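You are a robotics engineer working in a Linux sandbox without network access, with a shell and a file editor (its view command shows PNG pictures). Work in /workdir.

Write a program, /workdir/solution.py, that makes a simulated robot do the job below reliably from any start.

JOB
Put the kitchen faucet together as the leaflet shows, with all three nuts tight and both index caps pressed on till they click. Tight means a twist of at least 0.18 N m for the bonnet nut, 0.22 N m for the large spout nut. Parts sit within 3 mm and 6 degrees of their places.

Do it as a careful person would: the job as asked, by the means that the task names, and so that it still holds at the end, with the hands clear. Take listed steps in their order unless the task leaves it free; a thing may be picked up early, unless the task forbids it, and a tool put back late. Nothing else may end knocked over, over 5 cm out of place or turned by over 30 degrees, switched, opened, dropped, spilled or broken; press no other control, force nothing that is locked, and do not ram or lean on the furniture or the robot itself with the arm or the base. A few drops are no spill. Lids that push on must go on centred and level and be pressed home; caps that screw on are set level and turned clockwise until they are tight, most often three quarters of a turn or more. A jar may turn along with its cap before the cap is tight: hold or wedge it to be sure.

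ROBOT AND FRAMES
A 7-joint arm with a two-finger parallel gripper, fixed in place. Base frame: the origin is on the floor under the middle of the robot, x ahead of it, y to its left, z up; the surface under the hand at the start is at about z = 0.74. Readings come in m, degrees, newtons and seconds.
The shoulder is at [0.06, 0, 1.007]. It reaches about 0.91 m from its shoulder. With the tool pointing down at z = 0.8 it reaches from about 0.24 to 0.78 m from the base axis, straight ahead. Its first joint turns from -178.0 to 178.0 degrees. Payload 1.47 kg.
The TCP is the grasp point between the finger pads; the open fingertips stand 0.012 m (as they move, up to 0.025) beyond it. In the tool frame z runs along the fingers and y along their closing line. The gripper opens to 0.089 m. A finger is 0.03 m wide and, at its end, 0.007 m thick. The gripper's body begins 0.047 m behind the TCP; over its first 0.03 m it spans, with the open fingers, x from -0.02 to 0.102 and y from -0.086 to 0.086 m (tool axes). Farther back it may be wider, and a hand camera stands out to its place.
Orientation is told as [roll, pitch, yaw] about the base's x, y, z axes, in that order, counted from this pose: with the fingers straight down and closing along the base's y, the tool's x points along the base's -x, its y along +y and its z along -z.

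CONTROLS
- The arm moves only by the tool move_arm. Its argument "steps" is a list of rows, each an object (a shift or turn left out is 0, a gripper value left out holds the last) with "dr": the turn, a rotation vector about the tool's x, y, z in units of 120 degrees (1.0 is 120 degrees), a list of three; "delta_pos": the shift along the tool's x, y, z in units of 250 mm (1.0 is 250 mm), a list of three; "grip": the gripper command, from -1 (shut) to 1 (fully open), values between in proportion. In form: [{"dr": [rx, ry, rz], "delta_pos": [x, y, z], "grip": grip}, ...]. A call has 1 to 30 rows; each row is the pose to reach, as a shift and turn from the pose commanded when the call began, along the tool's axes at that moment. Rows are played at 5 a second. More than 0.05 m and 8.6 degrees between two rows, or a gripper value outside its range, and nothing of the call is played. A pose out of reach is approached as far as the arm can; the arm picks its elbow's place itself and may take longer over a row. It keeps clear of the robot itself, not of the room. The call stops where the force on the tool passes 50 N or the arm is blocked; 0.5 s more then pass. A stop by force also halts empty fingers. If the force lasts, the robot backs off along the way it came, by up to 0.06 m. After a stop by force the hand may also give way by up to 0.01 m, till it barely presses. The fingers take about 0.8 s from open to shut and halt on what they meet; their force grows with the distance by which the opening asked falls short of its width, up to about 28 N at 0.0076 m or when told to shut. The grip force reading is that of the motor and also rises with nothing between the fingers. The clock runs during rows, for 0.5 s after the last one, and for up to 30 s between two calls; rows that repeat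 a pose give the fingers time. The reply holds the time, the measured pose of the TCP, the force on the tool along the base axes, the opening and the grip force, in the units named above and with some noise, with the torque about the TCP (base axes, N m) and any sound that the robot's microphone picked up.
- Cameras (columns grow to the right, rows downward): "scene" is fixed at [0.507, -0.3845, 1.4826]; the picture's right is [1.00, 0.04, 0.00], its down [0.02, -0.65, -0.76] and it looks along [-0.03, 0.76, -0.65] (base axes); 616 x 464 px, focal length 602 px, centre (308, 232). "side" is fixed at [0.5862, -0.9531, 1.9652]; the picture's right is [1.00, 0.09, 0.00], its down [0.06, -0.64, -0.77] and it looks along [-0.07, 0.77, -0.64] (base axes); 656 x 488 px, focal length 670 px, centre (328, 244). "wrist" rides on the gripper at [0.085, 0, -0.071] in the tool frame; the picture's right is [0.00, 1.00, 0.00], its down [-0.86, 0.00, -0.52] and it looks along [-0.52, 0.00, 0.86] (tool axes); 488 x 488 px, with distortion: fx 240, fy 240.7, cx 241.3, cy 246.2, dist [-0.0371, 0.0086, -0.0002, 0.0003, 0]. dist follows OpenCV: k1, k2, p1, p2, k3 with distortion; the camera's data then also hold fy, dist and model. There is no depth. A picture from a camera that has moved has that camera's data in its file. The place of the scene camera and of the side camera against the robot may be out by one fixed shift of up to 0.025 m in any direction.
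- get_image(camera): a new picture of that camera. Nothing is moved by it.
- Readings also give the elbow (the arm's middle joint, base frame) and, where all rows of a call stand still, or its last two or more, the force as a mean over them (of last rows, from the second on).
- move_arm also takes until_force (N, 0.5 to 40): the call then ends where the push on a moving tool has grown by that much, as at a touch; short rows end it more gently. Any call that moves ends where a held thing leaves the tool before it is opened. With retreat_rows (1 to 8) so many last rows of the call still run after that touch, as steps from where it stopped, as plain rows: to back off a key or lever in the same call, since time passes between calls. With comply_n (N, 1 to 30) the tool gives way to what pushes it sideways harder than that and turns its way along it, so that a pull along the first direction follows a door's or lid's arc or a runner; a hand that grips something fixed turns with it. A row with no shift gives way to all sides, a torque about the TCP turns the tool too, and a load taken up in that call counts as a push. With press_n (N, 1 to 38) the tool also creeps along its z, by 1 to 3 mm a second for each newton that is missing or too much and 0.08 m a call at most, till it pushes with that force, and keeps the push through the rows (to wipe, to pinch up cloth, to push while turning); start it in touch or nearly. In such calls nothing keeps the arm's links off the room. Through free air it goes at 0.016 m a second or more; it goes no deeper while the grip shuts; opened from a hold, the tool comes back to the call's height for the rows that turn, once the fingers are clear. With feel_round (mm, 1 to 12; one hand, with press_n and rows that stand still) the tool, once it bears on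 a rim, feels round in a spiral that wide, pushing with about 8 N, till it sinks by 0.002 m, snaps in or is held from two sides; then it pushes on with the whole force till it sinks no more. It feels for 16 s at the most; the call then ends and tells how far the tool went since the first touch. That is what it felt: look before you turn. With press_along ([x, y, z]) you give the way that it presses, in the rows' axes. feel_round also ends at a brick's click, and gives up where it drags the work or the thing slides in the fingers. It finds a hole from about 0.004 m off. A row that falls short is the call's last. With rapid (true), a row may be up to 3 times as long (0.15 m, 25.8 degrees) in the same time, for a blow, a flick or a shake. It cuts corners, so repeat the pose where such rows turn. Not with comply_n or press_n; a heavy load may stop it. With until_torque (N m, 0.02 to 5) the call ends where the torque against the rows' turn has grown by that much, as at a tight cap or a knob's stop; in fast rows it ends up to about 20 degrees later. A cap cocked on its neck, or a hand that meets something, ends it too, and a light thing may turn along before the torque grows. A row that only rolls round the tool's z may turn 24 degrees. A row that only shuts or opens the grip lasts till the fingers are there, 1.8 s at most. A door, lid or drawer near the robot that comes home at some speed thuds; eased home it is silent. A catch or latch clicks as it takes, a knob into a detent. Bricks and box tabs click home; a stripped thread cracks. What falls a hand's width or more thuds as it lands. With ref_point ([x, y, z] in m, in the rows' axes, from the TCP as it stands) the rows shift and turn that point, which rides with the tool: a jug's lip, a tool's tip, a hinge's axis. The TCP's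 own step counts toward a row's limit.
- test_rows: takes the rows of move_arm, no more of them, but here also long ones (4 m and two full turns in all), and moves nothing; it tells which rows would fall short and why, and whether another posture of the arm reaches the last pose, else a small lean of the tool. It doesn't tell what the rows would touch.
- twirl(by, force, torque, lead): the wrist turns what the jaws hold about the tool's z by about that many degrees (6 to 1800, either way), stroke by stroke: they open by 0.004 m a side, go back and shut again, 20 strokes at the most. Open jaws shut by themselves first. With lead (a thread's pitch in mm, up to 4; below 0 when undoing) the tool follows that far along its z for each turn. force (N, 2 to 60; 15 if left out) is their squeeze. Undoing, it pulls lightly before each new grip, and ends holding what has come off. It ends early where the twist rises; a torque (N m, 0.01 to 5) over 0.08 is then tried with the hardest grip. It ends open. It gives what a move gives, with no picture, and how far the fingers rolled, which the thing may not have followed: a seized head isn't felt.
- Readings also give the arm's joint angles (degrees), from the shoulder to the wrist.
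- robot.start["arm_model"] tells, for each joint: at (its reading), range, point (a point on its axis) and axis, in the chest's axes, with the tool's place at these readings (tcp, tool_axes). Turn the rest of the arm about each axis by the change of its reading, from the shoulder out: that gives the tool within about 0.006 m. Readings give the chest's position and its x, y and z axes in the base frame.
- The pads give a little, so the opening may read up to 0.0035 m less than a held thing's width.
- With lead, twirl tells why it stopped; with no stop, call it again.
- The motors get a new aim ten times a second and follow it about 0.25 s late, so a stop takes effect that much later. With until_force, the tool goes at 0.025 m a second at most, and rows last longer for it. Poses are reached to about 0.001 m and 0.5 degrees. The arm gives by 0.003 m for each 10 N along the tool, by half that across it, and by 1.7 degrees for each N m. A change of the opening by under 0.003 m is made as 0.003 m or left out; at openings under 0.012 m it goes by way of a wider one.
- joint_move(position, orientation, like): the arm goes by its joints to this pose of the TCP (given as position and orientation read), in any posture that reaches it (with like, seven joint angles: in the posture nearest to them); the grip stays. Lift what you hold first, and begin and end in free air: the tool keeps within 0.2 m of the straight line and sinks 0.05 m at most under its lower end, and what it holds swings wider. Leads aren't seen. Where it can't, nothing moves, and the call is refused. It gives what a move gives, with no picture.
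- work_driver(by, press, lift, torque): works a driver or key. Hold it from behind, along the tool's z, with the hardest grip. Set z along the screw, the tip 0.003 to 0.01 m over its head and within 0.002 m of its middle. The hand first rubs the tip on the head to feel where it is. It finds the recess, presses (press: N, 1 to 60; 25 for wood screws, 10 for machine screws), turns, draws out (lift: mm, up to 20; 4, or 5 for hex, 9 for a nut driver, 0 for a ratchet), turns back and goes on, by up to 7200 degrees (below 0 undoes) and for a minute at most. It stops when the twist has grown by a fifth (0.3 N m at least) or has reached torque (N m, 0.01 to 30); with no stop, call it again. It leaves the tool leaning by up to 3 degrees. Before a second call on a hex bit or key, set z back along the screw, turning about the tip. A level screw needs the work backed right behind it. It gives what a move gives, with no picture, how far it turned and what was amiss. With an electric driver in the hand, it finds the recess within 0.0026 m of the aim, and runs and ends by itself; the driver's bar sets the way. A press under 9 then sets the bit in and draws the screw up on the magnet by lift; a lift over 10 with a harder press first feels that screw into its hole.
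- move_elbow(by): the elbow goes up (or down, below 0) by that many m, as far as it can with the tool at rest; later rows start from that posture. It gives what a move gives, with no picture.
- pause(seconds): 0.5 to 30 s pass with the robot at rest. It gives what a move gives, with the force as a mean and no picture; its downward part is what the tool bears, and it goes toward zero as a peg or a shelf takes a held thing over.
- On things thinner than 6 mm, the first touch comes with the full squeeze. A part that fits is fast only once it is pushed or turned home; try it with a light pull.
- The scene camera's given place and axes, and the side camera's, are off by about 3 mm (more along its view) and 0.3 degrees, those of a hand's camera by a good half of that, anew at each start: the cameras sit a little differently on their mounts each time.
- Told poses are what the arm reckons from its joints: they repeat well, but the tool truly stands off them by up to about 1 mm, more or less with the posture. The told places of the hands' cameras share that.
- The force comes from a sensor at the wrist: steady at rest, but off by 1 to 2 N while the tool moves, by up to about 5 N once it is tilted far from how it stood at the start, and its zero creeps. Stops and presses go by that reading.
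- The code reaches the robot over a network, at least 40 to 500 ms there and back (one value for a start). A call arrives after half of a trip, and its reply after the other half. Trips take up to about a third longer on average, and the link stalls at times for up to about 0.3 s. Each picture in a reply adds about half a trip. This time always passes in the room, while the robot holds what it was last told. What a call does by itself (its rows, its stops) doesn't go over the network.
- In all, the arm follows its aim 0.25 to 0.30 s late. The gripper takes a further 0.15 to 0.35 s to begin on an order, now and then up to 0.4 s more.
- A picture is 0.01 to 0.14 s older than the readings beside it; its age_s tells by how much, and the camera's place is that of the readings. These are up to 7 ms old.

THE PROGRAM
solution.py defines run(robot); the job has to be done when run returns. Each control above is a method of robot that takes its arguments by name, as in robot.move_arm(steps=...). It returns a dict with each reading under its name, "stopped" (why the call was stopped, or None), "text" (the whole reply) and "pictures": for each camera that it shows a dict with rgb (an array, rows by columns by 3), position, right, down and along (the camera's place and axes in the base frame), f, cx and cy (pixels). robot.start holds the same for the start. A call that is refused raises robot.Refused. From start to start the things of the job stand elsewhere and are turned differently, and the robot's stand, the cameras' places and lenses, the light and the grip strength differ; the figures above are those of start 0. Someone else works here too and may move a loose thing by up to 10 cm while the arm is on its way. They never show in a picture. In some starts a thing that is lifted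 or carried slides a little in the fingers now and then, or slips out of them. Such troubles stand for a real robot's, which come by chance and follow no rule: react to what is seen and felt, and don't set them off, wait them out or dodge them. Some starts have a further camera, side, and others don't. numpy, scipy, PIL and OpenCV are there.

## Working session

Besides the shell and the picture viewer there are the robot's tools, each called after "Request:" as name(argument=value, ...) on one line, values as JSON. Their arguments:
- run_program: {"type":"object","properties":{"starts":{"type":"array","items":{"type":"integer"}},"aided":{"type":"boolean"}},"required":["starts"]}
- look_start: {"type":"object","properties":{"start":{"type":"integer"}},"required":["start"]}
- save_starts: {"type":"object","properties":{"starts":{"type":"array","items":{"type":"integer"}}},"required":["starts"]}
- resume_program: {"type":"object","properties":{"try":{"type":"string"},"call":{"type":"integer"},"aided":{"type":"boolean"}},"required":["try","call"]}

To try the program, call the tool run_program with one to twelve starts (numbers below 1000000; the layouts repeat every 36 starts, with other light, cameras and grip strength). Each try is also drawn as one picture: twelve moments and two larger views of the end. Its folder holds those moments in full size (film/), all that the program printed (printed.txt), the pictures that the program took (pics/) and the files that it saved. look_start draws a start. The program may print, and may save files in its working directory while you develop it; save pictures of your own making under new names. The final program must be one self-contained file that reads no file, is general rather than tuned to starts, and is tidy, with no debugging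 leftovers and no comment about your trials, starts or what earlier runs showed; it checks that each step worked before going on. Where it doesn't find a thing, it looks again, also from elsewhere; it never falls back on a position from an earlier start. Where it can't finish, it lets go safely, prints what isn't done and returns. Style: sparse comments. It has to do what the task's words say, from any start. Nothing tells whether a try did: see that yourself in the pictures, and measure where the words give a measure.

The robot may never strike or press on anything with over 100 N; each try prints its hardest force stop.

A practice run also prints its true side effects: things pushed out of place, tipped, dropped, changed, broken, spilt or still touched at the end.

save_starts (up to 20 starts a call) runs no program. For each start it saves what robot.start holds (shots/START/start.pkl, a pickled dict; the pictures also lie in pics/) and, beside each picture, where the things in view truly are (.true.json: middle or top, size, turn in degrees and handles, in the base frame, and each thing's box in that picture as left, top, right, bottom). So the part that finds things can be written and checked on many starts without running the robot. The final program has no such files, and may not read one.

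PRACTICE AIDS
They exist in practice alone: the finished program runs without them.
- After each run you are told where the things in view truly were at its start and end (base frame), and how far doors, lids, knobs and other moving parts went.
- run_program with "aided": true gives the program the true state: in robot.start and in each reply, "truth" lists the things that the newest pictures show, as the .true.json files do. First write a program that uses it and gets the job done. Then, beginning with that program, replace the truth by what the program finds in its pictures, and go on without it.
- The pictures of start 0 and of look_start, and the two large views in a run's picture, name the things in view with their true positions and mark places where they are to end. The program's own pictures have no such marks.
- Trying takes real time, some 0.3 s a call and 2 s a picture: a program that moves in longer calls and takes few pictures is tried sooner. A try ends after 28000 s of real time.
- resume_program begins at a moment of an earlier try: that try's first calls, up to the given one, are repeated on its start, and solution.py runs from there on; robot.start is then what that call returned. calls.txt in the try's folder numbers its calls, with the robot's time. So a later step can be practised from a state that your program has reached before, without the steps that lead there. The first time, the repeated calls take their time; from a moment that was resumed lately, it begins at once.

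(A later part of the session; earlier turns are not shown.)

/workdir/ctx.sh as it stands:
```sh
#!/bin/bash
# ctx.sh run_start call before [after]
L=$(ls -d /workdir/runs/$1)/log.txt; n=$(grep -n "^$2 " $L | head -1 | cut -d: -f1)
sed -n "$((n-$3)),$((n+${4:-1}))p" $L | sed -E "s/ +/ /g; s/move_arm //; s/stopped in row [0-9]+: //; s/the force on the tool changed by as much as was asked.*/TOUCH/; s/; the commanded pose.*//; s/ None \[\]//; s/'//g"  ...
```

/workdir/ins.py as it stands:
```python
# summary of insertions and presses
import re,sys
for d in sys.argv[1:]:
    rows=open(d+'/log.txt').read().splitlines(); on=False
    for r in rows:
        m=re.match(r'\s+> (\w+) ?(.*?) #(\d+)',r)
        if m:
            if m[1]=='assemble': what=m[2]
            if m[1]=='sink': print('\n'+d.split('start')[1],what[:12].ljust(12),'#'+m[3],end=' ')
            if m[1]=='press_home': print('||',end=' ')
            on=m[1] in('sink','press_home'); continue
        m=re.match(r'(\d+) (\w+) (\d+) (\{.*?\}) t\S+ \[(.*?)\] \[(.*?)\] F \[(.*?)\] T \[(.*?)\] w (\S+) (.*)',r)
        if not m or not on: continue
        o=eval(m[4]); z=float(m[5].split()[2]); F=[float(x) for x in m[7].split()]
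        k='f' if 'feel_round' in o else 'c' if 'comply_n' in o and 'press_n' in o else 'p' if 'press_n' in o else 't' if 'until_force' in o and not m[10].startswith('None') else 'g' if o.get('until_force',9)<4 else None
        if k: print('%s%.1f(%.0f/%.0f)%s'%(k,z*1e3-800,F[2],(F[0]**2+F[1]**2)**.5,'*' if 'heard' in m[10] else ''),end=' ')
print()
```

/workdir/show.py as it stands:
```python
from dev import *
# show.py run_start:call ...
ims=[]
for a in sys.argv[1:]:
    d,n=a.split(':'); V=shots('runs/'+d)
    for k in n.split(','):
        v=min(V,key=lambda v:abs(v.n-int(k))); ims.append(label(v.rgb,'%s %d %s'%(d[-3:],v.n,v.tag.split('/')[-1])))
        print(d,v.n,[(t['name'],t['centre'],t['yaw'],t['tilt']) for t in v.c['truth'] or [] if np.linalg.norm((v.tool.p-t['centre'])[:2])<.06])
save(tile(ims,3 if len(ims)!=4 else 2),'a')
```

Request:
run_program(starts=[77,17,19,20,21,22,23,24,25,26,27,28], aided=true)

```text
start 77: the program ran to its end; ended at 1513 s after 748 calls; force stops 0; side effects: none; picture: runs/020_start77/film.png
truly, at the start (base frame, m): hot cartridge middle [0.424, 0.335, 0.777], turned 155.0 degrees; faucet knob middle [0.45, 0.121, 0.752], turned 178.0 degrees; cold cartridge middle [0.327, 0.45, 0.777], turned 177.0 degrees; faucet knob middle [0.724, 0.008, 0.752], turned -10.0 degrees; spout bushing middle [0.404, 0.266, 0.756], turned -18.0 degrees; gooseneck spout middle [0.78, -0.04, 0.852], turned -45.0 degrees; bonnet nut middle [0.454, 0.23, 0.752], turned 45.0 degrees; hot index cap middle [0.556, 0.075, 0.747], turned 154.0 degrees; bonnet nut middle [0.505, 0.018, 0.752], turned 62.0 degrees; cold index cap middle [0.895, 0.031, 0.747], turned 153.0 degrees; large spout nut middle [0.637, -0.078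, 0.751], turned -176.0 degrees
truly, at the end (base frame, m): hot cartridge middle [0.54, 0.259, 0.831], turned 131.0 degrees; faucet knob middle [0.54, 0.259, 0.845], turned -170.0 degrees; cold cartridge middle [0.683, 0.115, 0.831], turned 131.0 degrees; faucet knob middle [0.683, 0.115, 0.845], turned 6.0 degrees; spout bushing middle [0.611, 0.187, 0.812], turned -6.0 degrees; gooseneck spout middle [0.78, -0.04, 0.852], turned -45.0 degrees; bonnet nut middle [0.54, 0.259, 0.821], turned -12.0 degrees; hot index cap middle [0.54, 0.259, 0.865], turned -172.0 degrees; bonnet nut middle [0.684, 0.115, 0.821], turned 28.0 degrees; cold index cap middle [0.895, 0.031, 0.747], turned 153.0 degrees; large spout nut middle [0.612, 0.187, 0.82], turned -132.0 degrees; faucet leaflet middle [0.737, 0.313, 0.873], turned -45.0 degrees
truly, parts that move: vise jaw slides from 0 (shut) to 33 (open) mm: 0 at the start, 0 to 0 on the way, 0 at the end
SLID bonnet nut #280 [ 0.1 -0.   5. ] -3.0
Trouble: the cold cap cannot be gripped where it lies [#630 pick].
Trouble: the cold cap cannot be gripped where it lies [#646 pick].
Trouble: the cold cap cannot be gripped where it lies [#663 pick].
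Trouble: the cold cap cannot be gripped where it lies [#680 pick].
Trouble: the cold cap cannot be gripped where it lies [#697 pick].
Trouble: the cold cap cannot be gripped where it lies [#714 pick].
Trouble: the cold cap cannot be gripped where it lies [#731 pick].
Trouble: the cold cap cannot be gripped where it lies [#748 pick].
Stopped: too many tries [('cold cap', 'cold'), ('spout', 'middle')]
calls 748 time 1512 cpu 80 pics 101

start 17: the program ran to its end; ended at 1358 s after 781 calls; force stops 0; side effects: none; picture: runs/020_start17/film.png
truly, at the start (base frame, m): hot cartridge middle [0.386, 0.418, 0.777], turned 85.0 degrees; faucet knob middle [0.425, 0.522, 0.752], turned 21.0 degrees; cold cartridge middle [0.472, 0.596, 0.777], turned -67.0 degrees; faucet knob middle [0.853, 0.103, 0.752], turned -36.0 degrees; spout bushing middle [0.419, 0.359, 0.756], turned 20.0 degrees; gooseneck spout middle [0.745, 0.137, 0.852], turned -45.0 degrees; bonnet nut middle [0.498, 0.276, 0.752], turned -70.0 degrees; hot index cap middle [0.529, 0.324, 0.747], turned -161.0 degrees; bonnet nut middle [0.568, 0.191, 0.752], turned -45.0 degrees; cold index cap middle [0.702, 0.174, 0.747], turned 26.0 degrees; large spout nut middle [0.628, 0.076, 0.751], turned -141.0 degrees
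truly, at the end (base frame, m): hot cartridge middle [0.505, 0.436, 0.831], turned 72.0 degrees; faucet knob middle [0.504, 0.435, 0.845], turned -69.0 degrees; cold cartridge middle [0.649, 0.292, 0.831], turned -97.0 degrees; faucet knob middle [0.648, 0.292, 0.845], turned -74.0 degrees; spout bushing middle [0.576, 0.364, 0.812], turned -10.0 degrees; gooseneck spout middle [0.745, 0.137, 0.852], turned -45.0 degrees; bonnet nut middle [0.505, 0.436, 0.821], turned -59.0 degrees; hot index cap middle [0.529, 0.324, 0.747], turned -161.0 degrees; bonnet nut middle [0.648, 0.292, 0.821], turned -77.0 degrees; cold index cap middle [0.702, 0.174, 0.747], turned 26.0 degrees; large spout nut middle [0.576, 0.364, 0.82], turned -175.0 degrees; faucet leaflet middle [0.73, 0.45, 0.873], turned -41.0 degrees
truly, parts that move: vise jaw slides from 0 (shut) to 33 (open) mm: 0 at the start, 0 to 0 on the way, 0 at the end
Trouble: the hot cap is not under the fingers [#608 still_there].
Trouble: the hot cap is not under the fingers [#631 still_there].
Trouble: the hot cap is not under the fingers [#656 still_there].
Trouble: the hot cap is not under the fingers [#681 still_there].
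Trouble: the hot cap is not under the fingers [#706 still_there].
Trouble: the hot cap is not under the fingers [#731 still_there].
Trouble: the hot cap is not under the fingers [#756 still_there].
Trouble: the hot cap is not under the fingers [#781 still_there].
Stopped: too many tries [('hot cap', 'hot'), ('cold cap', 'cold')]
calls 781 time 1357 cpu 140 pics 110

start 19: the program ran to its end; ended at 1313 s after 691 calls; force stops 0; side effects: none; picture: runs/020_start19/film.png
truly, at the start (base frame, m): hot cartridge middle [0.51, 0.206, 0.777], turned -80.0 degrees; faucet knob middle [0.379, 0.554, 0.752], turned -168.0 degrees; cold cartridge middle [0.493, 0.271, 0.777], turned 114.0 degrees; faucet knob middle [0.807, 0.169, 0.752], turned 31.0 degrees; spout bushing middle [0.408, 0.247, 0.756], turned -75.0 degrees; gooseneck spout middle [0.816, 0.066, 0.852], turned -45.0 degrees; bonnet nut middle [0.395, 0.343, 0.752], turned -28.0 degrees; hot index cap middle [0.331, 0.308, 0.747], turned -53.0 degrees; bonnet nut middle [0.757, 0.106, 0.752], turned 131.0 degrees; cold index cap middle [0.581, 0.243, 0.747], turned -124.0 degrees; large spout nut middle [0.628, 0.096, 0.751], turned -159.0 degrees
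truly, at the end (base frame, m): hot cartridge middle [0.575, 0.365, 0.831], turned -70.0 degrees; faucet knob middle [0.575, 0.365, 0.845], turned 163.0 degrees; cold cartridge middle [0.719, 0.221, 0.831], turned 95.0 degrees; faucet knob middle [0.719, 0.221, 0.845], turned 59.0 degrees; spout bushing middle [0.647, 0.293, 0.812], turned -81.0 degrees; gooseneck spout middle [0.607, 0.25, 0.904], turned -43.0 degrees; bonnet nut middle [0.575, 0.365, 0.821], turned -68.0 degrees; hot index cap middle [0.575, 0.365, 0.865], turned -63.0 degrees; bonnet nut middle [0.719, 0.221, 0.821], turned 153.0 degrees; cold index cap middle [0.719, 0.221, 0.865], turned -149.0 degrees; large spout nut middle [0.647, 0.293, 0.82], turned -125.0 degrees
truly, parts that move: vise jaw slides from 0 (shut) to 33 (open) mm: 0 at the start, 0 to 0 on the way, 0 at the end; vise crank turns from 0 (shut) to 1980 (open) degrees: 0 at the start, 0 to 0 on the way, 0 at the end
calls 691 time 1313 cpu 31 pics 59

start 20: the program ran to its end; ended at 1549 s after 908 calls; force stops 0; side effects: none; picture: runs/020_start20/film.png
truly, at the start (base frame, m): hot cartridge middle [0.346, 0.467, 0.777], turned 15.0 degrees; faucet knob middle [0.481, 0.408, 0.752], turned -163.0 degrees; cold cartridge middle [0.484, 0.624, 0.777], turned -44.0 degrees; faucet knob middle [0.743, 0.158, 0.752], turned -43.0 degrees; spout bushing middle [0.385, 0.359, 0.756], turned -27.0 degrees; gooseneck spout middle [0.816, 0.137, 0.852], turned -45.0 degrees; bonnet nut middle [0.56, 0.275, 0.752], turned 179.0 degrees; hot index cap middle [0.536, 0.379, 0.747], turned 168.0 degrees; bonnet nut middle [0.453, 0.307, 0.752], turned -83.0 degrees; cold index cap middle [0.625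, 0.25, 0.747], turned 83.0 degrees; large spout nut middle [0.636, 0.173, 0.751], turned -140.0 degrees
truly, at the end (base frame, m): hot cartridge middle [0.575, 0.436, 0.831], turned 0.0 degrees; faucet knob middle [0.575, 0.436, 0.845], turned 171.0 degrees; cold cartridge middle [0.719, 0.292, 0.831], turned -77.0 degrees; faucet knob middle [0.718, 0.292, 0.845], turned -35.0 degrees; spout bushing middle [0.647, 0.364, 0.812], turned -40.0 degrees; gooseneck spout middle [0.604, 0.323, 0.904], turned -46.0 degrees; bonnet nut middle [0.575, 0.436, 0.821], turned 178.0 degrees; hot index cap middle [0.575, 0.436, 0.865], turned -172.0 degrees; bonnet nut middle [0.719, 0.292, 0.821], turned -139.0 degrees; cold index cap middle [0.719, 0.292, 0.865], turned 113.0 degrees; large spout nut middle [0.647, 0.364, 0.82], turned -58.0 degrees
truly, parts that move: vise jaw slides from 0 (shut) to 33 (open) mm: 0 at the start, 0 to 0 on the way, 0 at the end; vise crank turns from 0 (shut) to 1980 (open) degrees: 0 at the start, 0 to 0 on the way, 0 at the end
Trouble: the large nut slipped out of the fingers [#418 pick].
Trouble: the spout does not sit straight [#746 fit_spout].
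Trouble: the spout is not where it was [#800 see_spout].
Trouble: the spout does not sit straight [#883 fit_spout].
calls 908 time 1549 cpu 52 pics 110

start 21: the program ran to its end; ended at 1159 s after 691 calls; force stops 1, the hardest at 189 N; side effects: none; picture: runs/020_start21/film.png
truly, at the start (base frame, m): hot cartridge middle [0.601, 0.421, 0.777], turned -18.0 degrees; faucet knob middle [0.629, 0.251, 0.752], turned 156.0 degrees; cold cartridge middle [0.502, 0.227, 0.777], turned -34.0 degrees; faucet knob middle [0.445, -0.206, 0.752], turned -154.0 degrees; spout bushing middle [0.52, 0.119, 0.756], turned -5.0 degrees; gooseneck spout middle [0.574, -0.23, 0.852], turned -90.0 degrees; bonnet nut middle [0.467, 0.31, 0.752], turned -134.0 degrees; hot index cap middle [0.474, 0.056, 0.747], turned 162.0 degrees; bonnet nut middle [0.713, -0.195, 0.752], turned -20.0 degrees; cold index cap middle [0.562, -0.166, 0.747], turned 160.0 degrees; large spout nut middle [0.442, -0.002, 0.751], turned -176.0 degrees; faucet leaflet middle [0.79, 0.095, 0.873], turned -90.0 degrees
truly, at the end (base frame, m): hot cartridge middle [0.615, 0.152, 0.831], turned -44.0 degrees; faucet knob middle [0.615, 0.151, 0.845], turned 112.0 degrees; cold cartridge middle [0.615, -0.051, 0.831], turned -70.0 degrees; faucet knob middle [0.615, -0.051, 0.845], turned -114.0 degrees; spout bushing middle [0.615, 0.05, 0.812], turned 23.0 degrees; gooseneck spout middle [0.556, 0.051, 0.904], turned -91.0 degrees; bonnet nut middle [0.615, 0.152, 0.821], turned -146.0 degrees; hot index cap middle [0.615, 0.152, 0.865], turned 167.0 degrees; bonnet nut middle [0.615, -0.052, 0.821], turned -45.0 degrees; cold index cap middle [0.615, -0.051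, 0.865], turned -175.0 degrees; large spout nut middle [0.615, 0.05, 0.82], turned -166.0 degrees
truly, parts that move: vise jaw slides from 0 (shut) to 33 (open) mm: 0 at the start, 0 to 0 on the way, 0 at the end; vise crank turns from 0 (shut) to 1980 (open) degrees: 0 at the start, 0 to 0 on the way, 0 at the end
SLID knob #579 [-0.1  0.   4. ] 3.0
calls 691 time 1159 cpu 22 pics 63

start 22: the program ran to its end; ended at 432 s after 238 calls; force stops 0; side effects: none; picture: runs/020_start22/film.png
truly, at the start (base frame, m): hot cartridge middle [0.233, 0.675, 0.777], turned 117.0 degrees; faucet knob middle [0.097, 0.591, 0.752], turned 71.0 degrees; cold cartridge middle [0.217, 0.485, 0.777], turned 115.0 degrees; faucet knob middle [0.624, 0.434, 0.752], turned -65.0 degrees; spout bushing middle [0.421, 0.391, 0.756], turned 8.0 degrees; gooseneck spout middle [0.73, 0.474, 0.852], turned 0.0 degrees; bonnet nut middle [0.262, 0.374, 0.752], turned -80.0 degrees; hot index cap middle [0.346, 0.393, 0.747], turned 18.0 degrees; bonnet nut middle [0.501, 0.344, 0.752], turned 94.0 degrees; cold index cap middle [0.686, 0.447, 0.747], turned 1.0 degrees; large spout nut middle [0.514, 0.436, 0.751], turned -93.0 degrees
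truly, at the end (base frame, m): hot cartridge middle [0.233, 0.675, 0.777], turned 117.0 degrees; faucet knob middle [0.097, 0.591, 0.752], turned 71.0 degrees; cold cartridge middle [0.217, 0.485, 0.777], turned 115.0 degrees; faucet knob middle [0.624, 0.434, 0.752], turned -65.0 degrees; spout bushing middle [0.421, 0.391, 0.756], turned 8.0 degrees; gooseneck spout middle [0.73, 0.474, 0.852], turned 0.0 degrees; bonnet nut middle [0.262, 0.374, 0.752], turned -80.0 degrees; hot index cap middle [0.346, 0.393, 0.747], turned 18.0 degrees; bonnet nut middle [0.501, 0.344, 0.752], turned 94.0 degrees; cold index cap middle [0.686, 0.447, 0.747], turned 1.0 degrees; large spout nut middle [0.514, 0.436, 0.751], turned -93.0 degrees; faucet leaflet middle [0.486, 0.683, 0.873], turned 2.0 degrees; vise jaw middle [0.376, 0.95, 0.909], slid to 0.0 (shut 0.0, open 0.033); vise crank middle [0.514, 0.988, 0.902], turned to 0.0 degrees (shut 0.0, open 1980.0); safety goggles middle [-0.05, 0.97, 0.897], turned 160.0 degrees
truly, parts that move: vise jaw slides from 0 (shut) to 33 (open) mm: 0 at the start, 0 to 0 on the way, 0 at the end; vise crank turns from 0 (shut) to 1980 (open) degrees: 0 at the start, 0 to 0 on the way, 0 at the end
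Trouble: the hot cartridge is not under the fingers [#38 still_there].
Trouble: the hot cartridge is not under the fingers [#63 still_there].
Trouble: the hot cartridge is not under the fingers [#92 still_there].
Trouble: the hot cartridge is not under the fingers [#121 still_there].
Trouble: the hot cartridge is not under the fingers [#150 still_there].
Trouble: the hot cartridge is not under the fingers [#179 still_there].
Trouble: the hot cartridge is not under the fingers [#208 still_there].
Trouble: the hot cartridge is not under the fingers [#238 still_there].
Stopped: too many tries [('hot cartridge', 'hot'), ('cold cartridge', 'cold')]
calls 238 time 432 cpu 51 pics 86

start 23: the program ran to its end; ended at 1700 s after 952 calls; force stops 0; side effects: faucet cold cap is still touched; picture: runs/020_start23/film.png
truly, at the start (base frame, m): hot cartridge middle [0.423, 0.445, 0.777], turned -78.0 degrees; faucet knob middle [0.271, 0.533, 0.752], turned 63.0 degrees; cold cartridge middle [0.517, 0.656, 0.777], turned -113.0 degrees; faucet knob middle [0.568, 0.273, 0.752], turned -141.0 degrees; spout bushing middle [0.547, 0.351, 0.756], turned -58.0 degrees; gooseneck spout middle [0.78, 0.172, 0.852], turned -45.0 degrees; bonnet nut middle [0.402, 0.507, 0.752], turned 42.0 degrees; hot index cap middle [0.67, 0.131, 0.747], turned 2.0 degrees; bonnet nut middle [0.688, 0.21, 0.752], turned -121.0 degrees; cold index cap middle [0.508, 0.29, 0.747], turned -113.0 degrees; large spout nut middle [0.375, 0.391, 0.751], turned 41.0 degrees
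truly, at the end (base frame, m): hot cartridge middle [0.54, 0.472, 0.831], turned -90.0 degrees; faucet knob middle [0.684, 0.328, 0.845], turned 26.0 degrees; cold cartridge middle [0.684, 0.328, 0.831], turned -151.0 degrees; faucet knob middle [0.54, 0.471, 0.845], turned -102.0 degrees; spout bushing middle [0.611, 0.399, 0.812], turned -57.0 degrees; gooseneck spout middle [0.78, 0.172, 0.852], turned -45.0 degrees; bonnet nut middle [0.54, 0.471, 0.821], turned -58.0 degrees; hot index cap middle [0.54, 0.472, 0.865], turned 73.0 degrees; bonnet nut middle [0.684, 0.328, 0.821], turned 166.0 degrees; cold index cap middle [0.683, 0.336, 0.878], turned 28.0 degrees; large spout nut middle [0.612, 0.399, 0.82], turned 5.0 degrees; faucet leaflet middle [0.731, 0.516, 0.873], turned -48.0 degrees
truly, parts that move: vise jaw slides from 0 (shut) to 33 (open) mm: 0 at the start, 0 to 0 on the way, 0 at the end
Trouble: the cold cap slipped out of the fingers [#635 pick].
Trouble: the cold cap did not go into its place [#674 sink].
Trouble: the cold cap did not go into its place [#720 sink].
Trouble: the cold cap did not go into its place [#767 sink].
Trouble: the cold cap did not go into its place [#813 sink].
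Trouble: the cold cap did not go into its place [#860 sink].
Trouble: the cold cap did not go into its place [#906 sink].
Trouble: the cold cap did not go into its place [#952 sink].
Stopped: too many tries [('cold cap', 'cold'), ('spout', 'middle')]
calls 952 time 1700 cpu 41 pics 130

start 24: the program ran to its end; ended at 1440 s after 724 calls; force stops 0; side effects: none; picture: runs/020_start24/film.png
truly, at the start (base frame, m): hot cartridge middle [0.338, 0.519, 0.777], turned -89.0 degrees; faucet knob middle [0.254, 0.304, 0.752], turned 19.0 degrees; cold cartridge middle [0.44, 0.582, 0.777], turned 158.0 degrees; faucet knob middle [0.507, 0.078, 0.752], turned 43.0 degrees; spout bushing middle [0.394, 0.172, 0.756], turned -147.0 degrees; gooseneck spout middle [0.674, 0.066, 0.852], turned -45.0 degrees; bonnet nut middle [0.463, 0.155, 0.752], turned 38.0 degrees; hot index cap middle [0.418, 0.218, 0.747], turned 117.0 degrees; bonnet nut middle [0.576, 0.109, 0.752], turned 88.0 degrees; cold index cap middle [0.579, -0.02, 0.747], turned 130.0 degrees; large spout nut middle [0.204, 0.428, 0.751], turned -135.0 degrees; faucet leaflet middle [0.646, 0.381, 0.873], turned -44.0 degrees
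truly, at the end (base frame, m): hot cartridge middle [0.434, 0.365, 0.831], turned -110.0 degrees; faucet knob middle [0.434, 0.366, 0.845], turned 9.0 degrees; faucet knob middle [0.577, 0.221, 0.845], turned 60.0 degrees; spout bushing middle [0.505, 0.293, 0.812], turned -142.0 degrees; gooseneck spout middle [0.464, 0.251, 0.904], turned -45.0 degrees; bonnet nut middle [0.434, 0.365, 0.821], turned 46.0 degrees; hot index cap middle [0.434, 0.365, 0.865], turned 147.0 degrees; bonnet nut middle [0.577, 0.221, 0.821], turned 39.0 degrees; cold index cap middle [0.577, 0.221, 0.865], turned 149.0 degrees; large spout nut middle [0.506, 0.293, 0.82], turned -118.0 degrees; faucet leaflet middle [0.646, 0.381, 0.873], turned -44.0 degrees
truly, parts that move: vise jaw slides from 0 (shut) to 33 (open) mm: 0 at the start, 0 to 0 on the way, 0 at the end; vise crank turns from 0 (shut) to 1980 (open) degrees: 0 at the start, 0 to 0 on the way, 0 at the end
calls 724 time 1440 cpu 23 pics 63

start 25: the program ran to its end; ended at 1219 s after 719 calls; force stops 0; side effects: none; picture: runs/020_start25/film.png
truly, at the start (base frame, m): hot cartridge middle [0.341, 0.359, 0.777], turned 116.0 degrees; faucet knob middle [0.313, 0.264, 0.752], turned -76.0 degrees; cold cartridge middle [0.323, 0.498, 0.777], turned 31.0 degrees; faucet knob middle [0.601, -0.041, 0.752], turned -30.0 degrees; spout bushing middle [0.53, 0.139, 0.756], turned 44.0 degrees; gooseneck spout middle [0.71, 0.031, 0.852], turned -45.0 degrees; bonnet nut middle [0.398, 0.245, 0.752], turned -49.0 degrees; hot index cap middle [0.499, 0.09, 0.747], turned -17.0 degrees; bonnet nut middle [0.657, 0.07, 0.752], turned -12.0 degrees; cold index cap middle [0.574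, 0.101, 0.747], turned 58.0 degrees; large spout nut middle [0.467, 0.17, 0.751], turned 62.0 degrees; faucet leaflet middle [0.688, 0.362, 0.873], turned -45.0 degrees
truly, at the end (base frame, m): hot cartridge middle [0.469, 0.33, 0.831], turned 98.0 degrees; faucet knob middle [0.469, 0.33, 0.845], turned -82.0 degrees; cold cartridge middle [0.613, 0.187, 0.831], turned -17.0 degrees; faucet knob middle [0.613, 0.186, 0.845], turned -6.0 degrees; spout bushing middle [0.54, 0.258, 0.812], turned 67.0 degrees; gooseneck spout middle [0.499, 0.217, 0.904], turned -45.0 degrees; bonnet nut middle [0.469, 0.33, 0.821], turned -2.0 degrees; hot index cap middle [0.469, 0.33, 0.865], turned 6.0 degrees; bonnet nut middle [0.613, 0.186, 0.821], turned 8.0 degrees; cold index cap middle [0.613, 0.187, 0.865], turned 61.0 degrees; large spout nut middle [0.541, 0.258, 0.82], turned 55.0 degrees
truly, parts that move: vise jaw slides from 0 (shut) to 33 (open) mm: 0 at the start, 0 to 0 on the way, 0 at the end; vise crank turns from 0 (shut) to 1980 (open) degrees: 0 at the start, 0 to 0 on the way, 0 at the end
Trouble: the bonnet nut is not under the fingers [#113 still_there].
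calls 719 time 1219 cpu 27 pics 70

start 26: the program ran to its end; ended at 1507 s after 743 calls; force stops 0; side effects: none; picture: runs/020_start26/film.png
truly, at the start (base frame, m): hot cartridge middle [0.514, 0.21, 0.777], turned 64.0 degrees; faucet knob middle [0.487, 0.291, 0.752], turned -137.0 degrees; cold cartridge middle [0.346, 0.349, 0.777], turned 6.0 degrees; faucet knob middle [0.664, 0.102, 0.752], turned -126.0 degrees; spout bushing middle [0.756, 0.065, 0.756], turned -116.0 degrees; gooseneck spout middle [0.851, 0.031, 0.852], turned -45.0 degrees; bonnet nut middle [0.528, 0.515, 0.752], turned 180.0 degrees; hot index cap middle [0.426, 0.228, 0.747], turned 2.0 degrees; bonnet nut middle [0.58, 0.192, 0.752], turned -81.0 degrees; cold index cap middle [0.609, 0.074, 0.747], turned 80.0 degrees; large spout nut middle [0.531, 0.382, 0.751], turned -130.0 degrees
truly, at the end (base frame, m): hot cartridge middle [0.611, 0.33, 0.831], turned 64.0 degrees; faucet knob middle [0.61, 0.329, 0.845], turned -142.0 degrees; cold cartridge middle [0.754, 0.186, 0.831], turned -39.0 degrees; faucet knob middle [0.754, 0.186, 0.845], turned -115.0 degrees; spout bushing middle [0.682, 0.258, 0.812], turned -109.0 degrees; gooseneck spout middle [0.641, 0.215, 0.904], turned -44.0 degrees; bonnet nut middle [0.754, 0.186, 0.821], turned 153.0 degrees; hot index cap middle [0.611, 0.33, 0.865], turned -2.0 degrees; bonnet nut middle [0.611, 0.33, 0.821], turned -74.0 degrees; cold index cap middle [0.754, 0.186, 0.865], turned 91.0 degrees; large spout nut middle [0.682, 0.258, 0.82], turned 110.0 degrees
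truly, parts that move: vise jaw slides from 0 (shut) to 33 (open) mm: 0 at the start, 0 to 0 on the way, 0 at the end; vise crank turns from 0 (shut) to 1980 (open) degrees: 0 at the start, 0 to 0 on the way, 0 at the end
calls 743 time 1507 cpu 25 pics 70

start 27: the program ran to its end; ended at 1564 s after 836 calls; force stops 0; side effects: faucet knob1 on the floor; picture: runs/020_start27/film.png
truly, at the start (base frame, m): hot cartridge middle [0.457, 0.404, 0.777], turned -78.0 degrees; faucet knob middle [0.291, 0.675, 0.752], turned -83.0 degrees; cold cartridge middle [0.412, 0.484, 0.777], turned -47.0 degrees; faucet knob middle [0.731, 0.295, 0.752], turned -110.0 degrees; spout bushing middle [0.553, 0.362, 0.756], turned -51.0 degrees; gooseneck spout middle [0.745, 0.207, 0.852], turned -45.0 degrees; bonnet nut middle [0.314, 0.48, 0.752], turned -61.0 degrees; hot index cap middle [0.407, 0.428, 0.747], turned -167.0 degrees; bonnet nut middle [0.494, 0.321, 0.752], turned 173.0 degrees; cold index cap middle [0.585, 0.19, 0.747], turned 39.0 degrees; large spout nut middle [0.55, 0.276, 0.751], turned -138.0 degrees
truly, at the end (base frame, m): hot cartridge middle [0.505, 0.507, 0.831], turned -76.0 degrees; faucet knob middle [0.504, 0.506, 0.845], turned 95.0 degrees; cold cartridge middle [0.649, 0.363, 0.831], turned -73.0 degrees; faucet knob middle [0.055, 0.349, 0.012], turned 7.0 degrees; spout bushing middle [0.576, 0.434, 0.812], turned -57.0 degrees; gooseneck spout middle [0.745, 0.207, 0.852], turned -45.0 degrees; bonnet nut middle [0.648, 0.363, 0.821], turned -135.0 degrees; hot index cap middle [0.407, 0.428, 0.747], turned -167.0 degrees; bonnet nut middle [0.505, 0.507, 0.821], turned -116.0 degrees; cold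 index cap middle [0.585, 0.19, 0.747], turned 39.0 degrees; large spout nut middle [0.576, 0.435, 0.82], turned -110.0 degrees; faucet leaflet middle [0.712, 0.539, 0.873], turned -42.0 degrees
truly, parts that move: vise jaw slides from 0 (shut) to 33 (open) mm: 0 at the start, 0 to 0 on the way, 0 at the end
Trouble: the bonnet nut slipped out of the fingers [#120 insert].
SLID bonnet nut #310 [0. 0. 5.] 0.0
Trouble: the knob slipped out of the fingers [#606 insert].
Trouble: the knob is not under the fingers [#688 still_there].
Trouble: the knob slipped out of the fingers [#727 set_down].
Trouble: the knob was not found [#746 assemble].
Trouble: the knob was not found [#763 assemble].
Trouble: the knob was not found [#780 assemble].
Trouble: the knob is not where it was [#800 spot_again].
Trouble: the knob was not found [#819 assemble].
Trouble: the knob was not found [#836 assemble].
Stopped: too many tries [('knob', 'cold'), ('hot cap', 'hot')]
calls 836 time 1564 cpu 83 pics 124

start 28: the program ran to its end; ended at 1355 s after 727 calls; force stops 0; side effects: none; picture: runs/020_start28/film.png
truly, at the start (base frame, m): hot cartridge middle [0.534, 0.159, 0.777], turned -147.0 degrees; faucet knob middle [0.559, 0.091, 0.752], turned 142.0 degrees; cold cartridge middle [0.5, 0.22, 0.777], turned 92.0 degrees; faucet knob middle [0.671, 0.046, 0.752], turned 160.0 degrees; spout bushing middle [0.441, 0.403, 0.756], turned -174.0 degrees; gooseneck spout middle [0.816, 0.066, 0.852], turned -45.0 degrees; bonnet nut middle [0.388, 0.3, 0.752], turned 68.0 degrees; hot index cap middle [0.288, 0.397, 0.747], turned -43.0 degrees; bonnet nut middle [0.76, 0.091, 0.752], turned 61.0 degrees; cold index cap middle [0.478, 0.324, 0.747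], turned 131.0 degrees; large spout nut middle [0.621, 0.137, 0.751], turned 105.0 degrees
truly, at the end (base frame, m): hot cartridge middle [0.575, 0.365, 0.831], turned -131.0 degrees; faucet knob middle [0.575, 0.365, 0.845], turned 164.0 degrees; cold cartridge middle [0.719, 0.221, 0.831], turned 83.0 degrees; faucet knob middle [0.719, 0.221, 0.845], turned 163.0 degrees; spout bushing middle [0.647, 0.293, 0.812], turned 76.0 degrees; gooseneck spout middle [0.605, 0.251, 0.904], turned -45.0 degrees; bonnet nut middle [0.575, 0.365, 0.821], turned 52.0 degrees; hot index cap middle [0.575, 0.365, 0.865], turned -72.0 degrees; bonnet nut middle [0.719, 0.221, 0.821], turned 74.0 degrees; cold index cap middle [0.719, 0.221, 0.865], turned 95.0 degrees; large spout nut middle [0.647, 0.293, 0.82], turned 116.0 degrees
truly, parts that move: vise jaw slides from 0 (shut) to 33 (open) mm: 0 at the start, 0 to 0 on the way, 0 at the end; vise crank turns from 0 (shut) to 1980 (open) degrees: 0 at the start, 0 to 0 on the way, 0 at the end
Trouble: the bonnet nut is not under the fingers [#114 still_there].
calls 727 time 1355 cpu 25 pics 70
```

```bash
cd /workdir; grep -n "passed\|50 N\|blocked" runs/020_start21/log.txt | cut -c1-330; n=$(grep "passed\|50 N\|blocked" runs/020_start21/log.txt | head -1 | cut -d' ' -f1); ./ctx.sh 020_start21 $n 9 5
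```

```text
475:416 move_arm 1 {} t695.9 [0.6158 0.0528 0.841 ] [   0.1    0.2 -174.8] F [ 0.4 -0.8  0.1] T [0.06 0.08 0.02] w 0.0603 stopped in row 1: the force on the tool passed its limit at 189 N (the readings are from after the stop); the commanded pose is now the measured one []
410 5 {} t688.1 [ 0.4431 -0.0022 0.8477] [ 0.2 -0.1 153.1] F [ 0.5 -0.1 -0.5] T [-0.01 0.09 0.01] w 0.0448
 > insert middle #410 t688
411 8 {} t690.4 [0.5818 0.0438 0.8756] [ 0. 0. -177.2] F [ 0.5 -0.2 -0.4] T [0.01 0.07 0.02] w 0.0448
412 2 {} t691.5 [0.6151 0.0501 0.8708] [ 0. -0.1 -174.8] F [ 0.8 0.1 -0.4] T [-0.02 0.11 0.03] w 0.0448
413 get_image {camera: wrist}
 > sink #413 t692
414 2 {until_force: 6} t693.2 [0.6147 0.0493 0.859 ] [ 0. -0.1 -174.8] F [ 0.4 0.1 -0.4] T [-0.03 0.09 0.02] w 0.0448
415 2 {until_force: 2.5} t694.9 [0.6152 0.0498 0.8422] [ -0.2 -0.1 -174.8] F [ 0.3 -0.8 -2.9] T [0.05 0.04 0.05] w 0.0448 TOUCH
 > release #415 t695
416 1 {} t695.9 [0.6158 0.0528 0.841 ] [ 0.1 0.2 -174.8] F [ 0.4 -0.8 0.1] T [0.06 0.08 0.02] w 0.0603 the force on the tool passed its limit at 189 N (the readings are from after the stop)
417 3 {} t697.2 [0.6153 0.0541 0.8722] [ -0.1 0.1 -174.7] F [ 0.6 -0.2 0. ] T [0.01 0.11 0.02] w 0.0603
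 > tighten large nut #417 t697
418 1 {} t698.3 [0.6154 0.0541 0.8722] [ -0.1 0.1 -174.7] F [ 0.6 -0.2 -0.1] T [0.01 0.11 0.02] w 0.0651
419 9 {} t700.8 [0.6156 0.0494 0.8943] [ -0.3 0.3 -114.6] F [0.5 0. 0. ] T [-0.01 0.09 0. ] w 0.0651
420 4 {until_force: 6} t704.0 [0.6148 0.0501 0.8371] [ 0.1 0. -114.6] F [0.4 0. 0.2] T [-0.02 0.09 0.02] w 0.0651
```

```bash
cd /workdir && ./ctx.sh 020_start17 608 9 1; ./ctx.sh 020_start22 38 9 1; python3 show.py 020_start17:605,608 020_start22:35,38 020_start25:113 020_start28:114
```

```text
 > pick hot cap hot #601 t987
602 1 {} t994.4 [0.6456 0.2921 0.9022] [ -0.2 -1.1 -150.1] F [-0.1 -0.8 -0.2] T [ 0.11 -0.02 0. ] w 0.0431
603 1 {} t995.3 [0.6209 0.3006 0.9126] [ -0.1 0.5 -149.7] F [-0.1 -0.4 -0.5] T [0.06 0.02 0.01] w 0.0431
604 4 {} t996.7 [0.5196 0.3162 0.8514] [ 0.2 4.7 -137.1] F [ 0.3 -0.3 -0.6] T [0.05 0.05 0.02] w 0.0431
605 get_image {camera: wrist}
 > spot_again hot cap #605 t997
606 2 {} t1004.2 [0.5197 0.3169 0.8482] [ -0.1 5.3 -137.1] F [ 0.5 -0.3 -0.2] T [0.05 0.08 0.02] w 0.0431
607 4 {until_force: 6} t1007.4 [0.5202 0.3164 0.791 ] [ -0.1 5.2 -137.1] F [ 0.3 -0.6 -0.5] T [0.11 0.04 0.02] w 0.0431
 > still_there hot cap #607 t1007
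608 get_image {camera: wrist}
 ! still_there the hot cap is not under the fingers
32 get_image {camera: wrist}
 > spot_again hot cartridge #32 t63
33 2 {} t65.1 [0.2302 0.6751 0.8854] [ 0.2 10. 160.2] F [ 0. 0.6 -0.2] T [-0.09 0.01 0. ] w 0.0324
34 3 {until_force: 6} t67.4 [0.2312 0.6757 0.853 ] [ -0.2 10.2 160.2] F [-0.4 0.1 -0.6] T [-0.02 -0.07 0. ] w 0.0324
 > still_there hot cartridge #34 t67
35 get_image {camera: wrist}
36 4 {until_force: 5} t70.8 [0.2307 0.6753 0.8054] [ 0.3 10. 159.7] F [-0.1 0.3 -0.6] T [-0.05 -0.03 -0.01] w 0.0324
37 2 {} t72.1 [0.2314 0.6747 0.8054] [ -0.4 9.7 160.1] F [-0.2 0.2 0. ] T [-0.03 -0.03 0. ] w 0.0324
 > still_there hot cartridge #37 t72
38 get_image {camera: wrist}
 ! still_there the hot cartridge is not under the fingers
020_start17 605 [('hot index cap', [0.529, 0.324, 0.747], -161.0, 0)]
020_start17 608 [('hot index cap', [0.529, 0.324, 0.747], -161.0, 0)]
020_start22 35 [('hot cartridge', [0.233, 0.675, 0.777], 117.0, 0)]
020_start22 38 [('hot cartridge', [0.233, 0.675, 0.777], 117.0, 0)]
020_start25 113 []
020_start28 114 []
```

View /workdir/tmp/a.png

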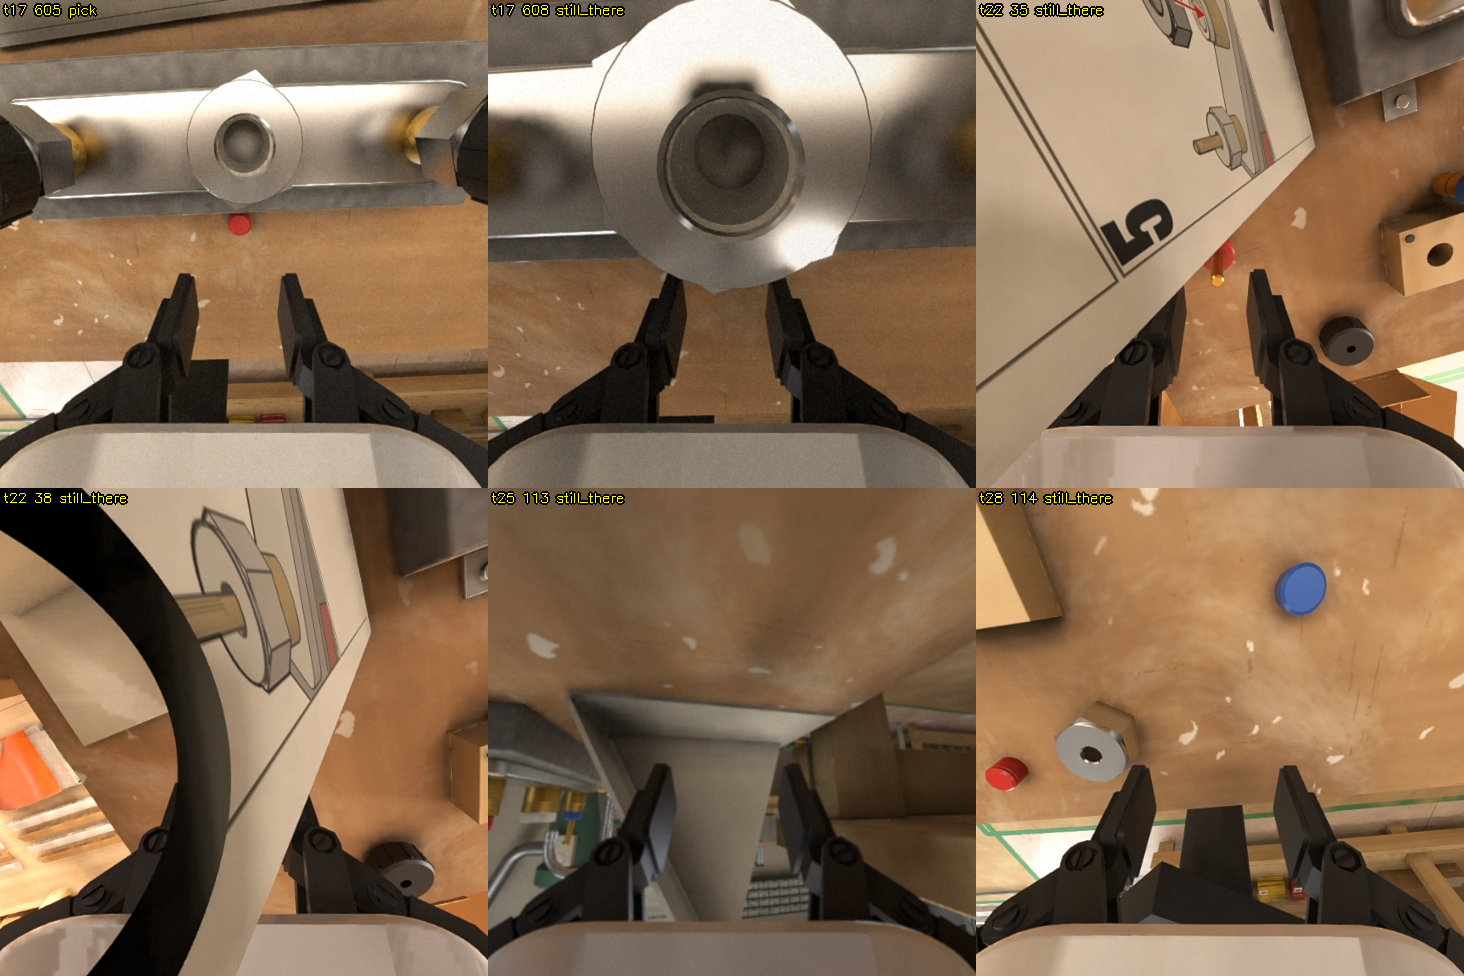

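```bash
cd /workdir && grep -n "^ *41[4-7]" runs/020_start21/calls.txt | cut -c1-300; grep -l "passed its limit" runs/*/log.txt; grep -h -B3 "passed its limit" runs/01*/log.txt | cut -c1-220 | head -30
```

```text
414:414 693.2 s move_arm
415:415 694.9 s move_arm
416:416 695.9 s move_arm
417:417 697.2 s move_arm
runs/020_start21/log.txt
```

```bash
cd /workdir && ./ctx.sh 020_start21 421 0 9; cat > t29.py <<'E'
import re,sys,numpy as np
for d in sys.argv[1:]:
    rows=open(d+'/log.txt').read().splitlines(); what=''; P=[]; out=[]
    for i,r in enumerate(rows):
        m=re.match(r'\s+> assemble (.*?) #',r)
        if m: what=m[1]
        if '> release' in r and 'nut' in what:
            f=lambda r:re.match(r'(\d+) (\w+) (\d+) (\{.*?\}) t\S+ \[(.*?)\] \[(.*?)\] F \[(.*?)\]',r)
            a,b=f(rows[i-1]),f(rows[i+1])
            if not(a and b): continue
            g=lambda m,k:np.array(m[k].split(),float)
            out.append('%s%s z%.1f F%.1f/%.1f dz%.1f dxy%.1f'%(what[0].upper(),'f' if 'press' in a[4] else 't',g(a,5)[2]*1e3-800,g(a,7)[2],np.hypot(*g(a,7)[:2]),(g(b,5)-g(a,5))[2]*1e3,np.hypot(*(g(b,5)-g(a,5))[:2])*1e3))
    print(d[-10:],' | '.join(out))
E
python3 t29.py runs/020*; python3 ins.py runs/020_start{19,21,24} | cut -c1-150; python3 e2e.py runs/020* | tail -7
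```

```text
421 2 {} t705.0 [0.615 0.0491 0.8377] [ 0.1 0. -115.1] F [ 0.5 -0.2 0.1] T [0.02 0.1 0.02] w 0.0651
422 pause 0 {seconds: 0.5} t706.1 [0.615 0.0492 0.8377] [ 0.1 0. -115.1] F [ 0.5 -0.1 0.1] T [0. 0.1 0.02] w 0.0651
423 1 {} t708.2 [0.615 0.0492 0.8378] [ 0.1 0. -115.1] F [ 0.5 -0.1 0.3] T [0.02 0.11 0.02] w 0.0451
424 8 {until_torque: 0.15} t710.5 [0.6151 0.0498 0.8375] [ 0.1 0.1 -175.1] F [2.8 1.1 0. ] T [-0.02 0.13 0.05] w 0.0451
425 1 {} t711.9 [0.6143 0.0491 0.8377] [ 0.1 0.1 -175.1] F [0.5 0. 0.1] T [-0.02 0.09 0.02] w 0.0651
426 8 {} t714.2 [0.6151 0.0496 0.8377] [ 0.1 0. -114.8] F [ 0.5 -0.1 0. ] T [0. 0.1 0.01] w 0.0651
427 2 {} t715.3 [0.6151 0.0495 0.8375] [ 0.1 0. -115.5] F [ 0.5 -0.2 0. ] T [0.01 0.09 0.01] w 0.0651
428 1 {} t717.3 [0.615 0.0497 0.8376] [ 0. 0. -115.4] F [ 0.5 -0.3 0.3] T [0.03 0.09 0.02] w 0.0451
429 8 {until_torque: 0.15} t719.6 [0.6148 0.0499 0.8373] [ 0. 0.1 -175.2] F [0.6 0.3 0.2] T [-0.02 0.12 0.02] w 0.0448
430 1 {} t721.1 [0.6148 0.0499 0.8373] [ 0. 0.1 -175.2] F [ 0.7 -0.1 0.2] T [0. 0.12 0.02] w 0.0651
20_start17 Bf z40.9 F10.5/12.3 dz0.0 dxy0.0 | Bt z40.6 F0.7/0.1 dz0.0 dxy0.0 | Lt z40.8 F0.3/0.6 dz0.0 dxy0.0
20_start19 Bt z41.3 F0.7/1.0 dz0.0 dxy0.1 | Bf z45.0 F4.5/3.1 dz0.0 dxy0.1 | Lt z40.7 F1.1/0.8 dz0.0 dxy0.0
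20_start20 Bt z41.8 F0.6/0.1 dz0.0 dxy0.0 | Bt z44.7 F0.0/0.4 dz0.0 dxy0.0 | Lt z41.1 F0.8/0.6 dz0.0 dxy0.1
20_start21 Bt z42.6 F0.4/0.6 dz0.0 dxy0.0 | Bf z42.8 F1.1/0.2 dz0.0 dxy0.0 | Lt z42.2 F-2.9/0.9 dz-1.2 dxy3.1
20_start22 
20_start23 Bf z41.6 F5.7/6.8 dz0.0 dxy0.1 | Bt z43.9 F0.8/0.5 dz-0.1 dxy0.0 | Lt z40.9 F1.1/1.4 dz0.0 dxy0.1
20_start24 Bf z41.5 F9.2/0.3 dz0.1 dxy0.3 | Bf z40.3 F8.2/6.1 dz0.0 dxy0.1 | Lt z40.4 F0.1/0.5 dz0.0 dxy0.0
20_start25 Bf z40.9 F1.0/0.8 dz-0.1 dxy0.1 | Bt z46.0 F-0.8/2.0 dz0.0 dxy0.0 | Lt z41.3 F0.9/0.1 dz0.0 dxy0.0
20_start26 Bf z41.3 F0.8/0.3 dz-0.1 dxy0.1 | Bf z43.2 F8.3/6.8 dz0.0 dxy0.1 | Lt z40.9 F0.8/0.4 dz0.0 dxy0.0
20_start27 Bt z42.2 F0.0/1.4 dz0.0 dxy0.0 | Bf z45.9 F8.5/9.3 dz0.0 dxy0.1 | Lt z41.1 F-0.4/0.7 dz0.1 dxy0.0
20_start28 Bf z41.3 F9.5/11.6 dz0.0 dxy0.0 | Bf z46.8 F7.5/7.7 dz0.0 dxy0.1 | Lt z40.6 F0.1/0.8 dz0.0 dxy0.1
20_start77 Bf z42.1 F0.5/0.3 dz0.0 dxy0.0 | Bf z45.6 F0.9/0.7 dz-0.1 dxy0.1 | Lt z41.0 F0.6/1.2 dz0.0 dxy0.1

19 hot cartridg #42 t78.9(0/0) f57.7(1/0) || t92.2(1/1) c92.3(17/2) c92.1(25/1) 
19 cold cartrid #69 t79.0(0/0) f57.9(0/1) || t94.2(1/1) c93.8(16/1) c93.1(26/3) 
19 bushing midd #95 g44.9(3/1) || t53.2(1/1) c53.1(16/1) 
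19 bonnet nut h #120 t41.3(1/1) 
19 bonnet nut c #274 t76.6(0/0) f45.0(4/3) 
19 large nut mi #435 t40.7(1/1) 
19 knob hot     #569 t59.5(2/1) || t82.2(1/0) c82.1(16/2) 
19 knob cold    #595 t62.5(2/1) || t81.7(2/1) c81.7(16/1) 
19 hot cap hot  #620 t95.6(1/0) f86.8(2/0) || t97.2(1/1) c96.7(16/2) c95.4(26/2)* 
19 cold cap col #649 t89.5(2/0) || t98.8(2/1) c98.1(15/1) c96.8(26/0)* 
19 spout middle #678 g118.8(0/1) c118.4(14/1) 
21 hot cartridg #42 t80.3(0/1) f59.1(0/0) || t93.0(1/0) c92.5(16/1) c92.4(27/1) 
21 cold cartrid #69 t79.9(-0/1) f55.3(0/1) || t92.8(1/0) c92.8(16/2) c92.5(26/0) 
21 bushing midd #96 t67.0(-0/1) f58.5(0/1) c44.6(15/2) || t53.5(1/1) c53.4(16/1) 
21 bonnet nut h #123 t42.6(0/1) 
21 bonnet nut c #267 t74.6(-0/1) f42.8(1/0) 
21 large nut mi #413 t42.2(-3/1) 
21 knob hot     #553 t59.7(0/1) || t82.5(1/1) c82.4(16/1) 
21 knob cold    #581 t98.8(0/1) f64.0(1/0) || t82.5(1/0) c82.4(16/1) 
21 hot cap hot  #607 t96.8(-0/1) f88.7(1/1) || t97.8(1/0) c97.1(16/1) c96.1(26/0)* 
21 cold cap col #635 t91.9(0/1) || t97.6(0/0) c96.2(16/1)* 
21 spout middle #662 t120.4(-1/1) c120.3(13/1) 
24 hot cartridg #42 t78.9(0/1) f55.0(-0/1) || t92.2(1/0) c92.2(16/1) c92.1(25/1) 
24 cold cartrid #71 t78.4(0/1) f57.7(0/0) || t92.4(1/0) c92.5(16/1) c92.3(26/1) 
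24 bushing midd #97 t65.6(0/0) f42.6(1/0) || t53.0(1/0) c52.9(16/1) 
24 bonnet nut h #122 t73.4(-1/1) f41.5(9/0) 
24 bonnet nut c #279 t72.7(-1/0) f40.3(8/6) 
24 large nut mi #436 t40.4(0/0) 
24 knob hot     #569 t58.7(0/1) || t82.1(0/0) c82.0(16/2) 
24 knob cold    #594 t92.9(-0/1) f58.4(0/1) || t82.2(1/1) c82.0(16/3) 
24 hot cap hot  #620 t85.9(0/1) || t97.3(0/0) c95.5(17/1)* 
24 cold cap col #646 t94.4(0/1) f86.2(1/0) || t97.1(0/1) c96.6(15/1) c95.4(26/2)* 
24 spout middle #676 t124.5(-3/1) f115.7(4/3) c115.5(15/2) 
cartridge 22 [-0.54 -0.11] [1.49 0.89]
bushing 11 [-0.12 -0.15] [1.11 0.77]
bonnet nut 15 [0.03 0.06] [1.27 0.9 ]
large nut 11 [ 0.22 -0.03] [1.25 0.81]
knob 20 [ 0.67 -0.14] [1.41 0.74]
cap 16 [ 0.29 -0.16] [1.21 0.74]
spout 7 [-0.71 -0.02] [1.08 1.78]
```

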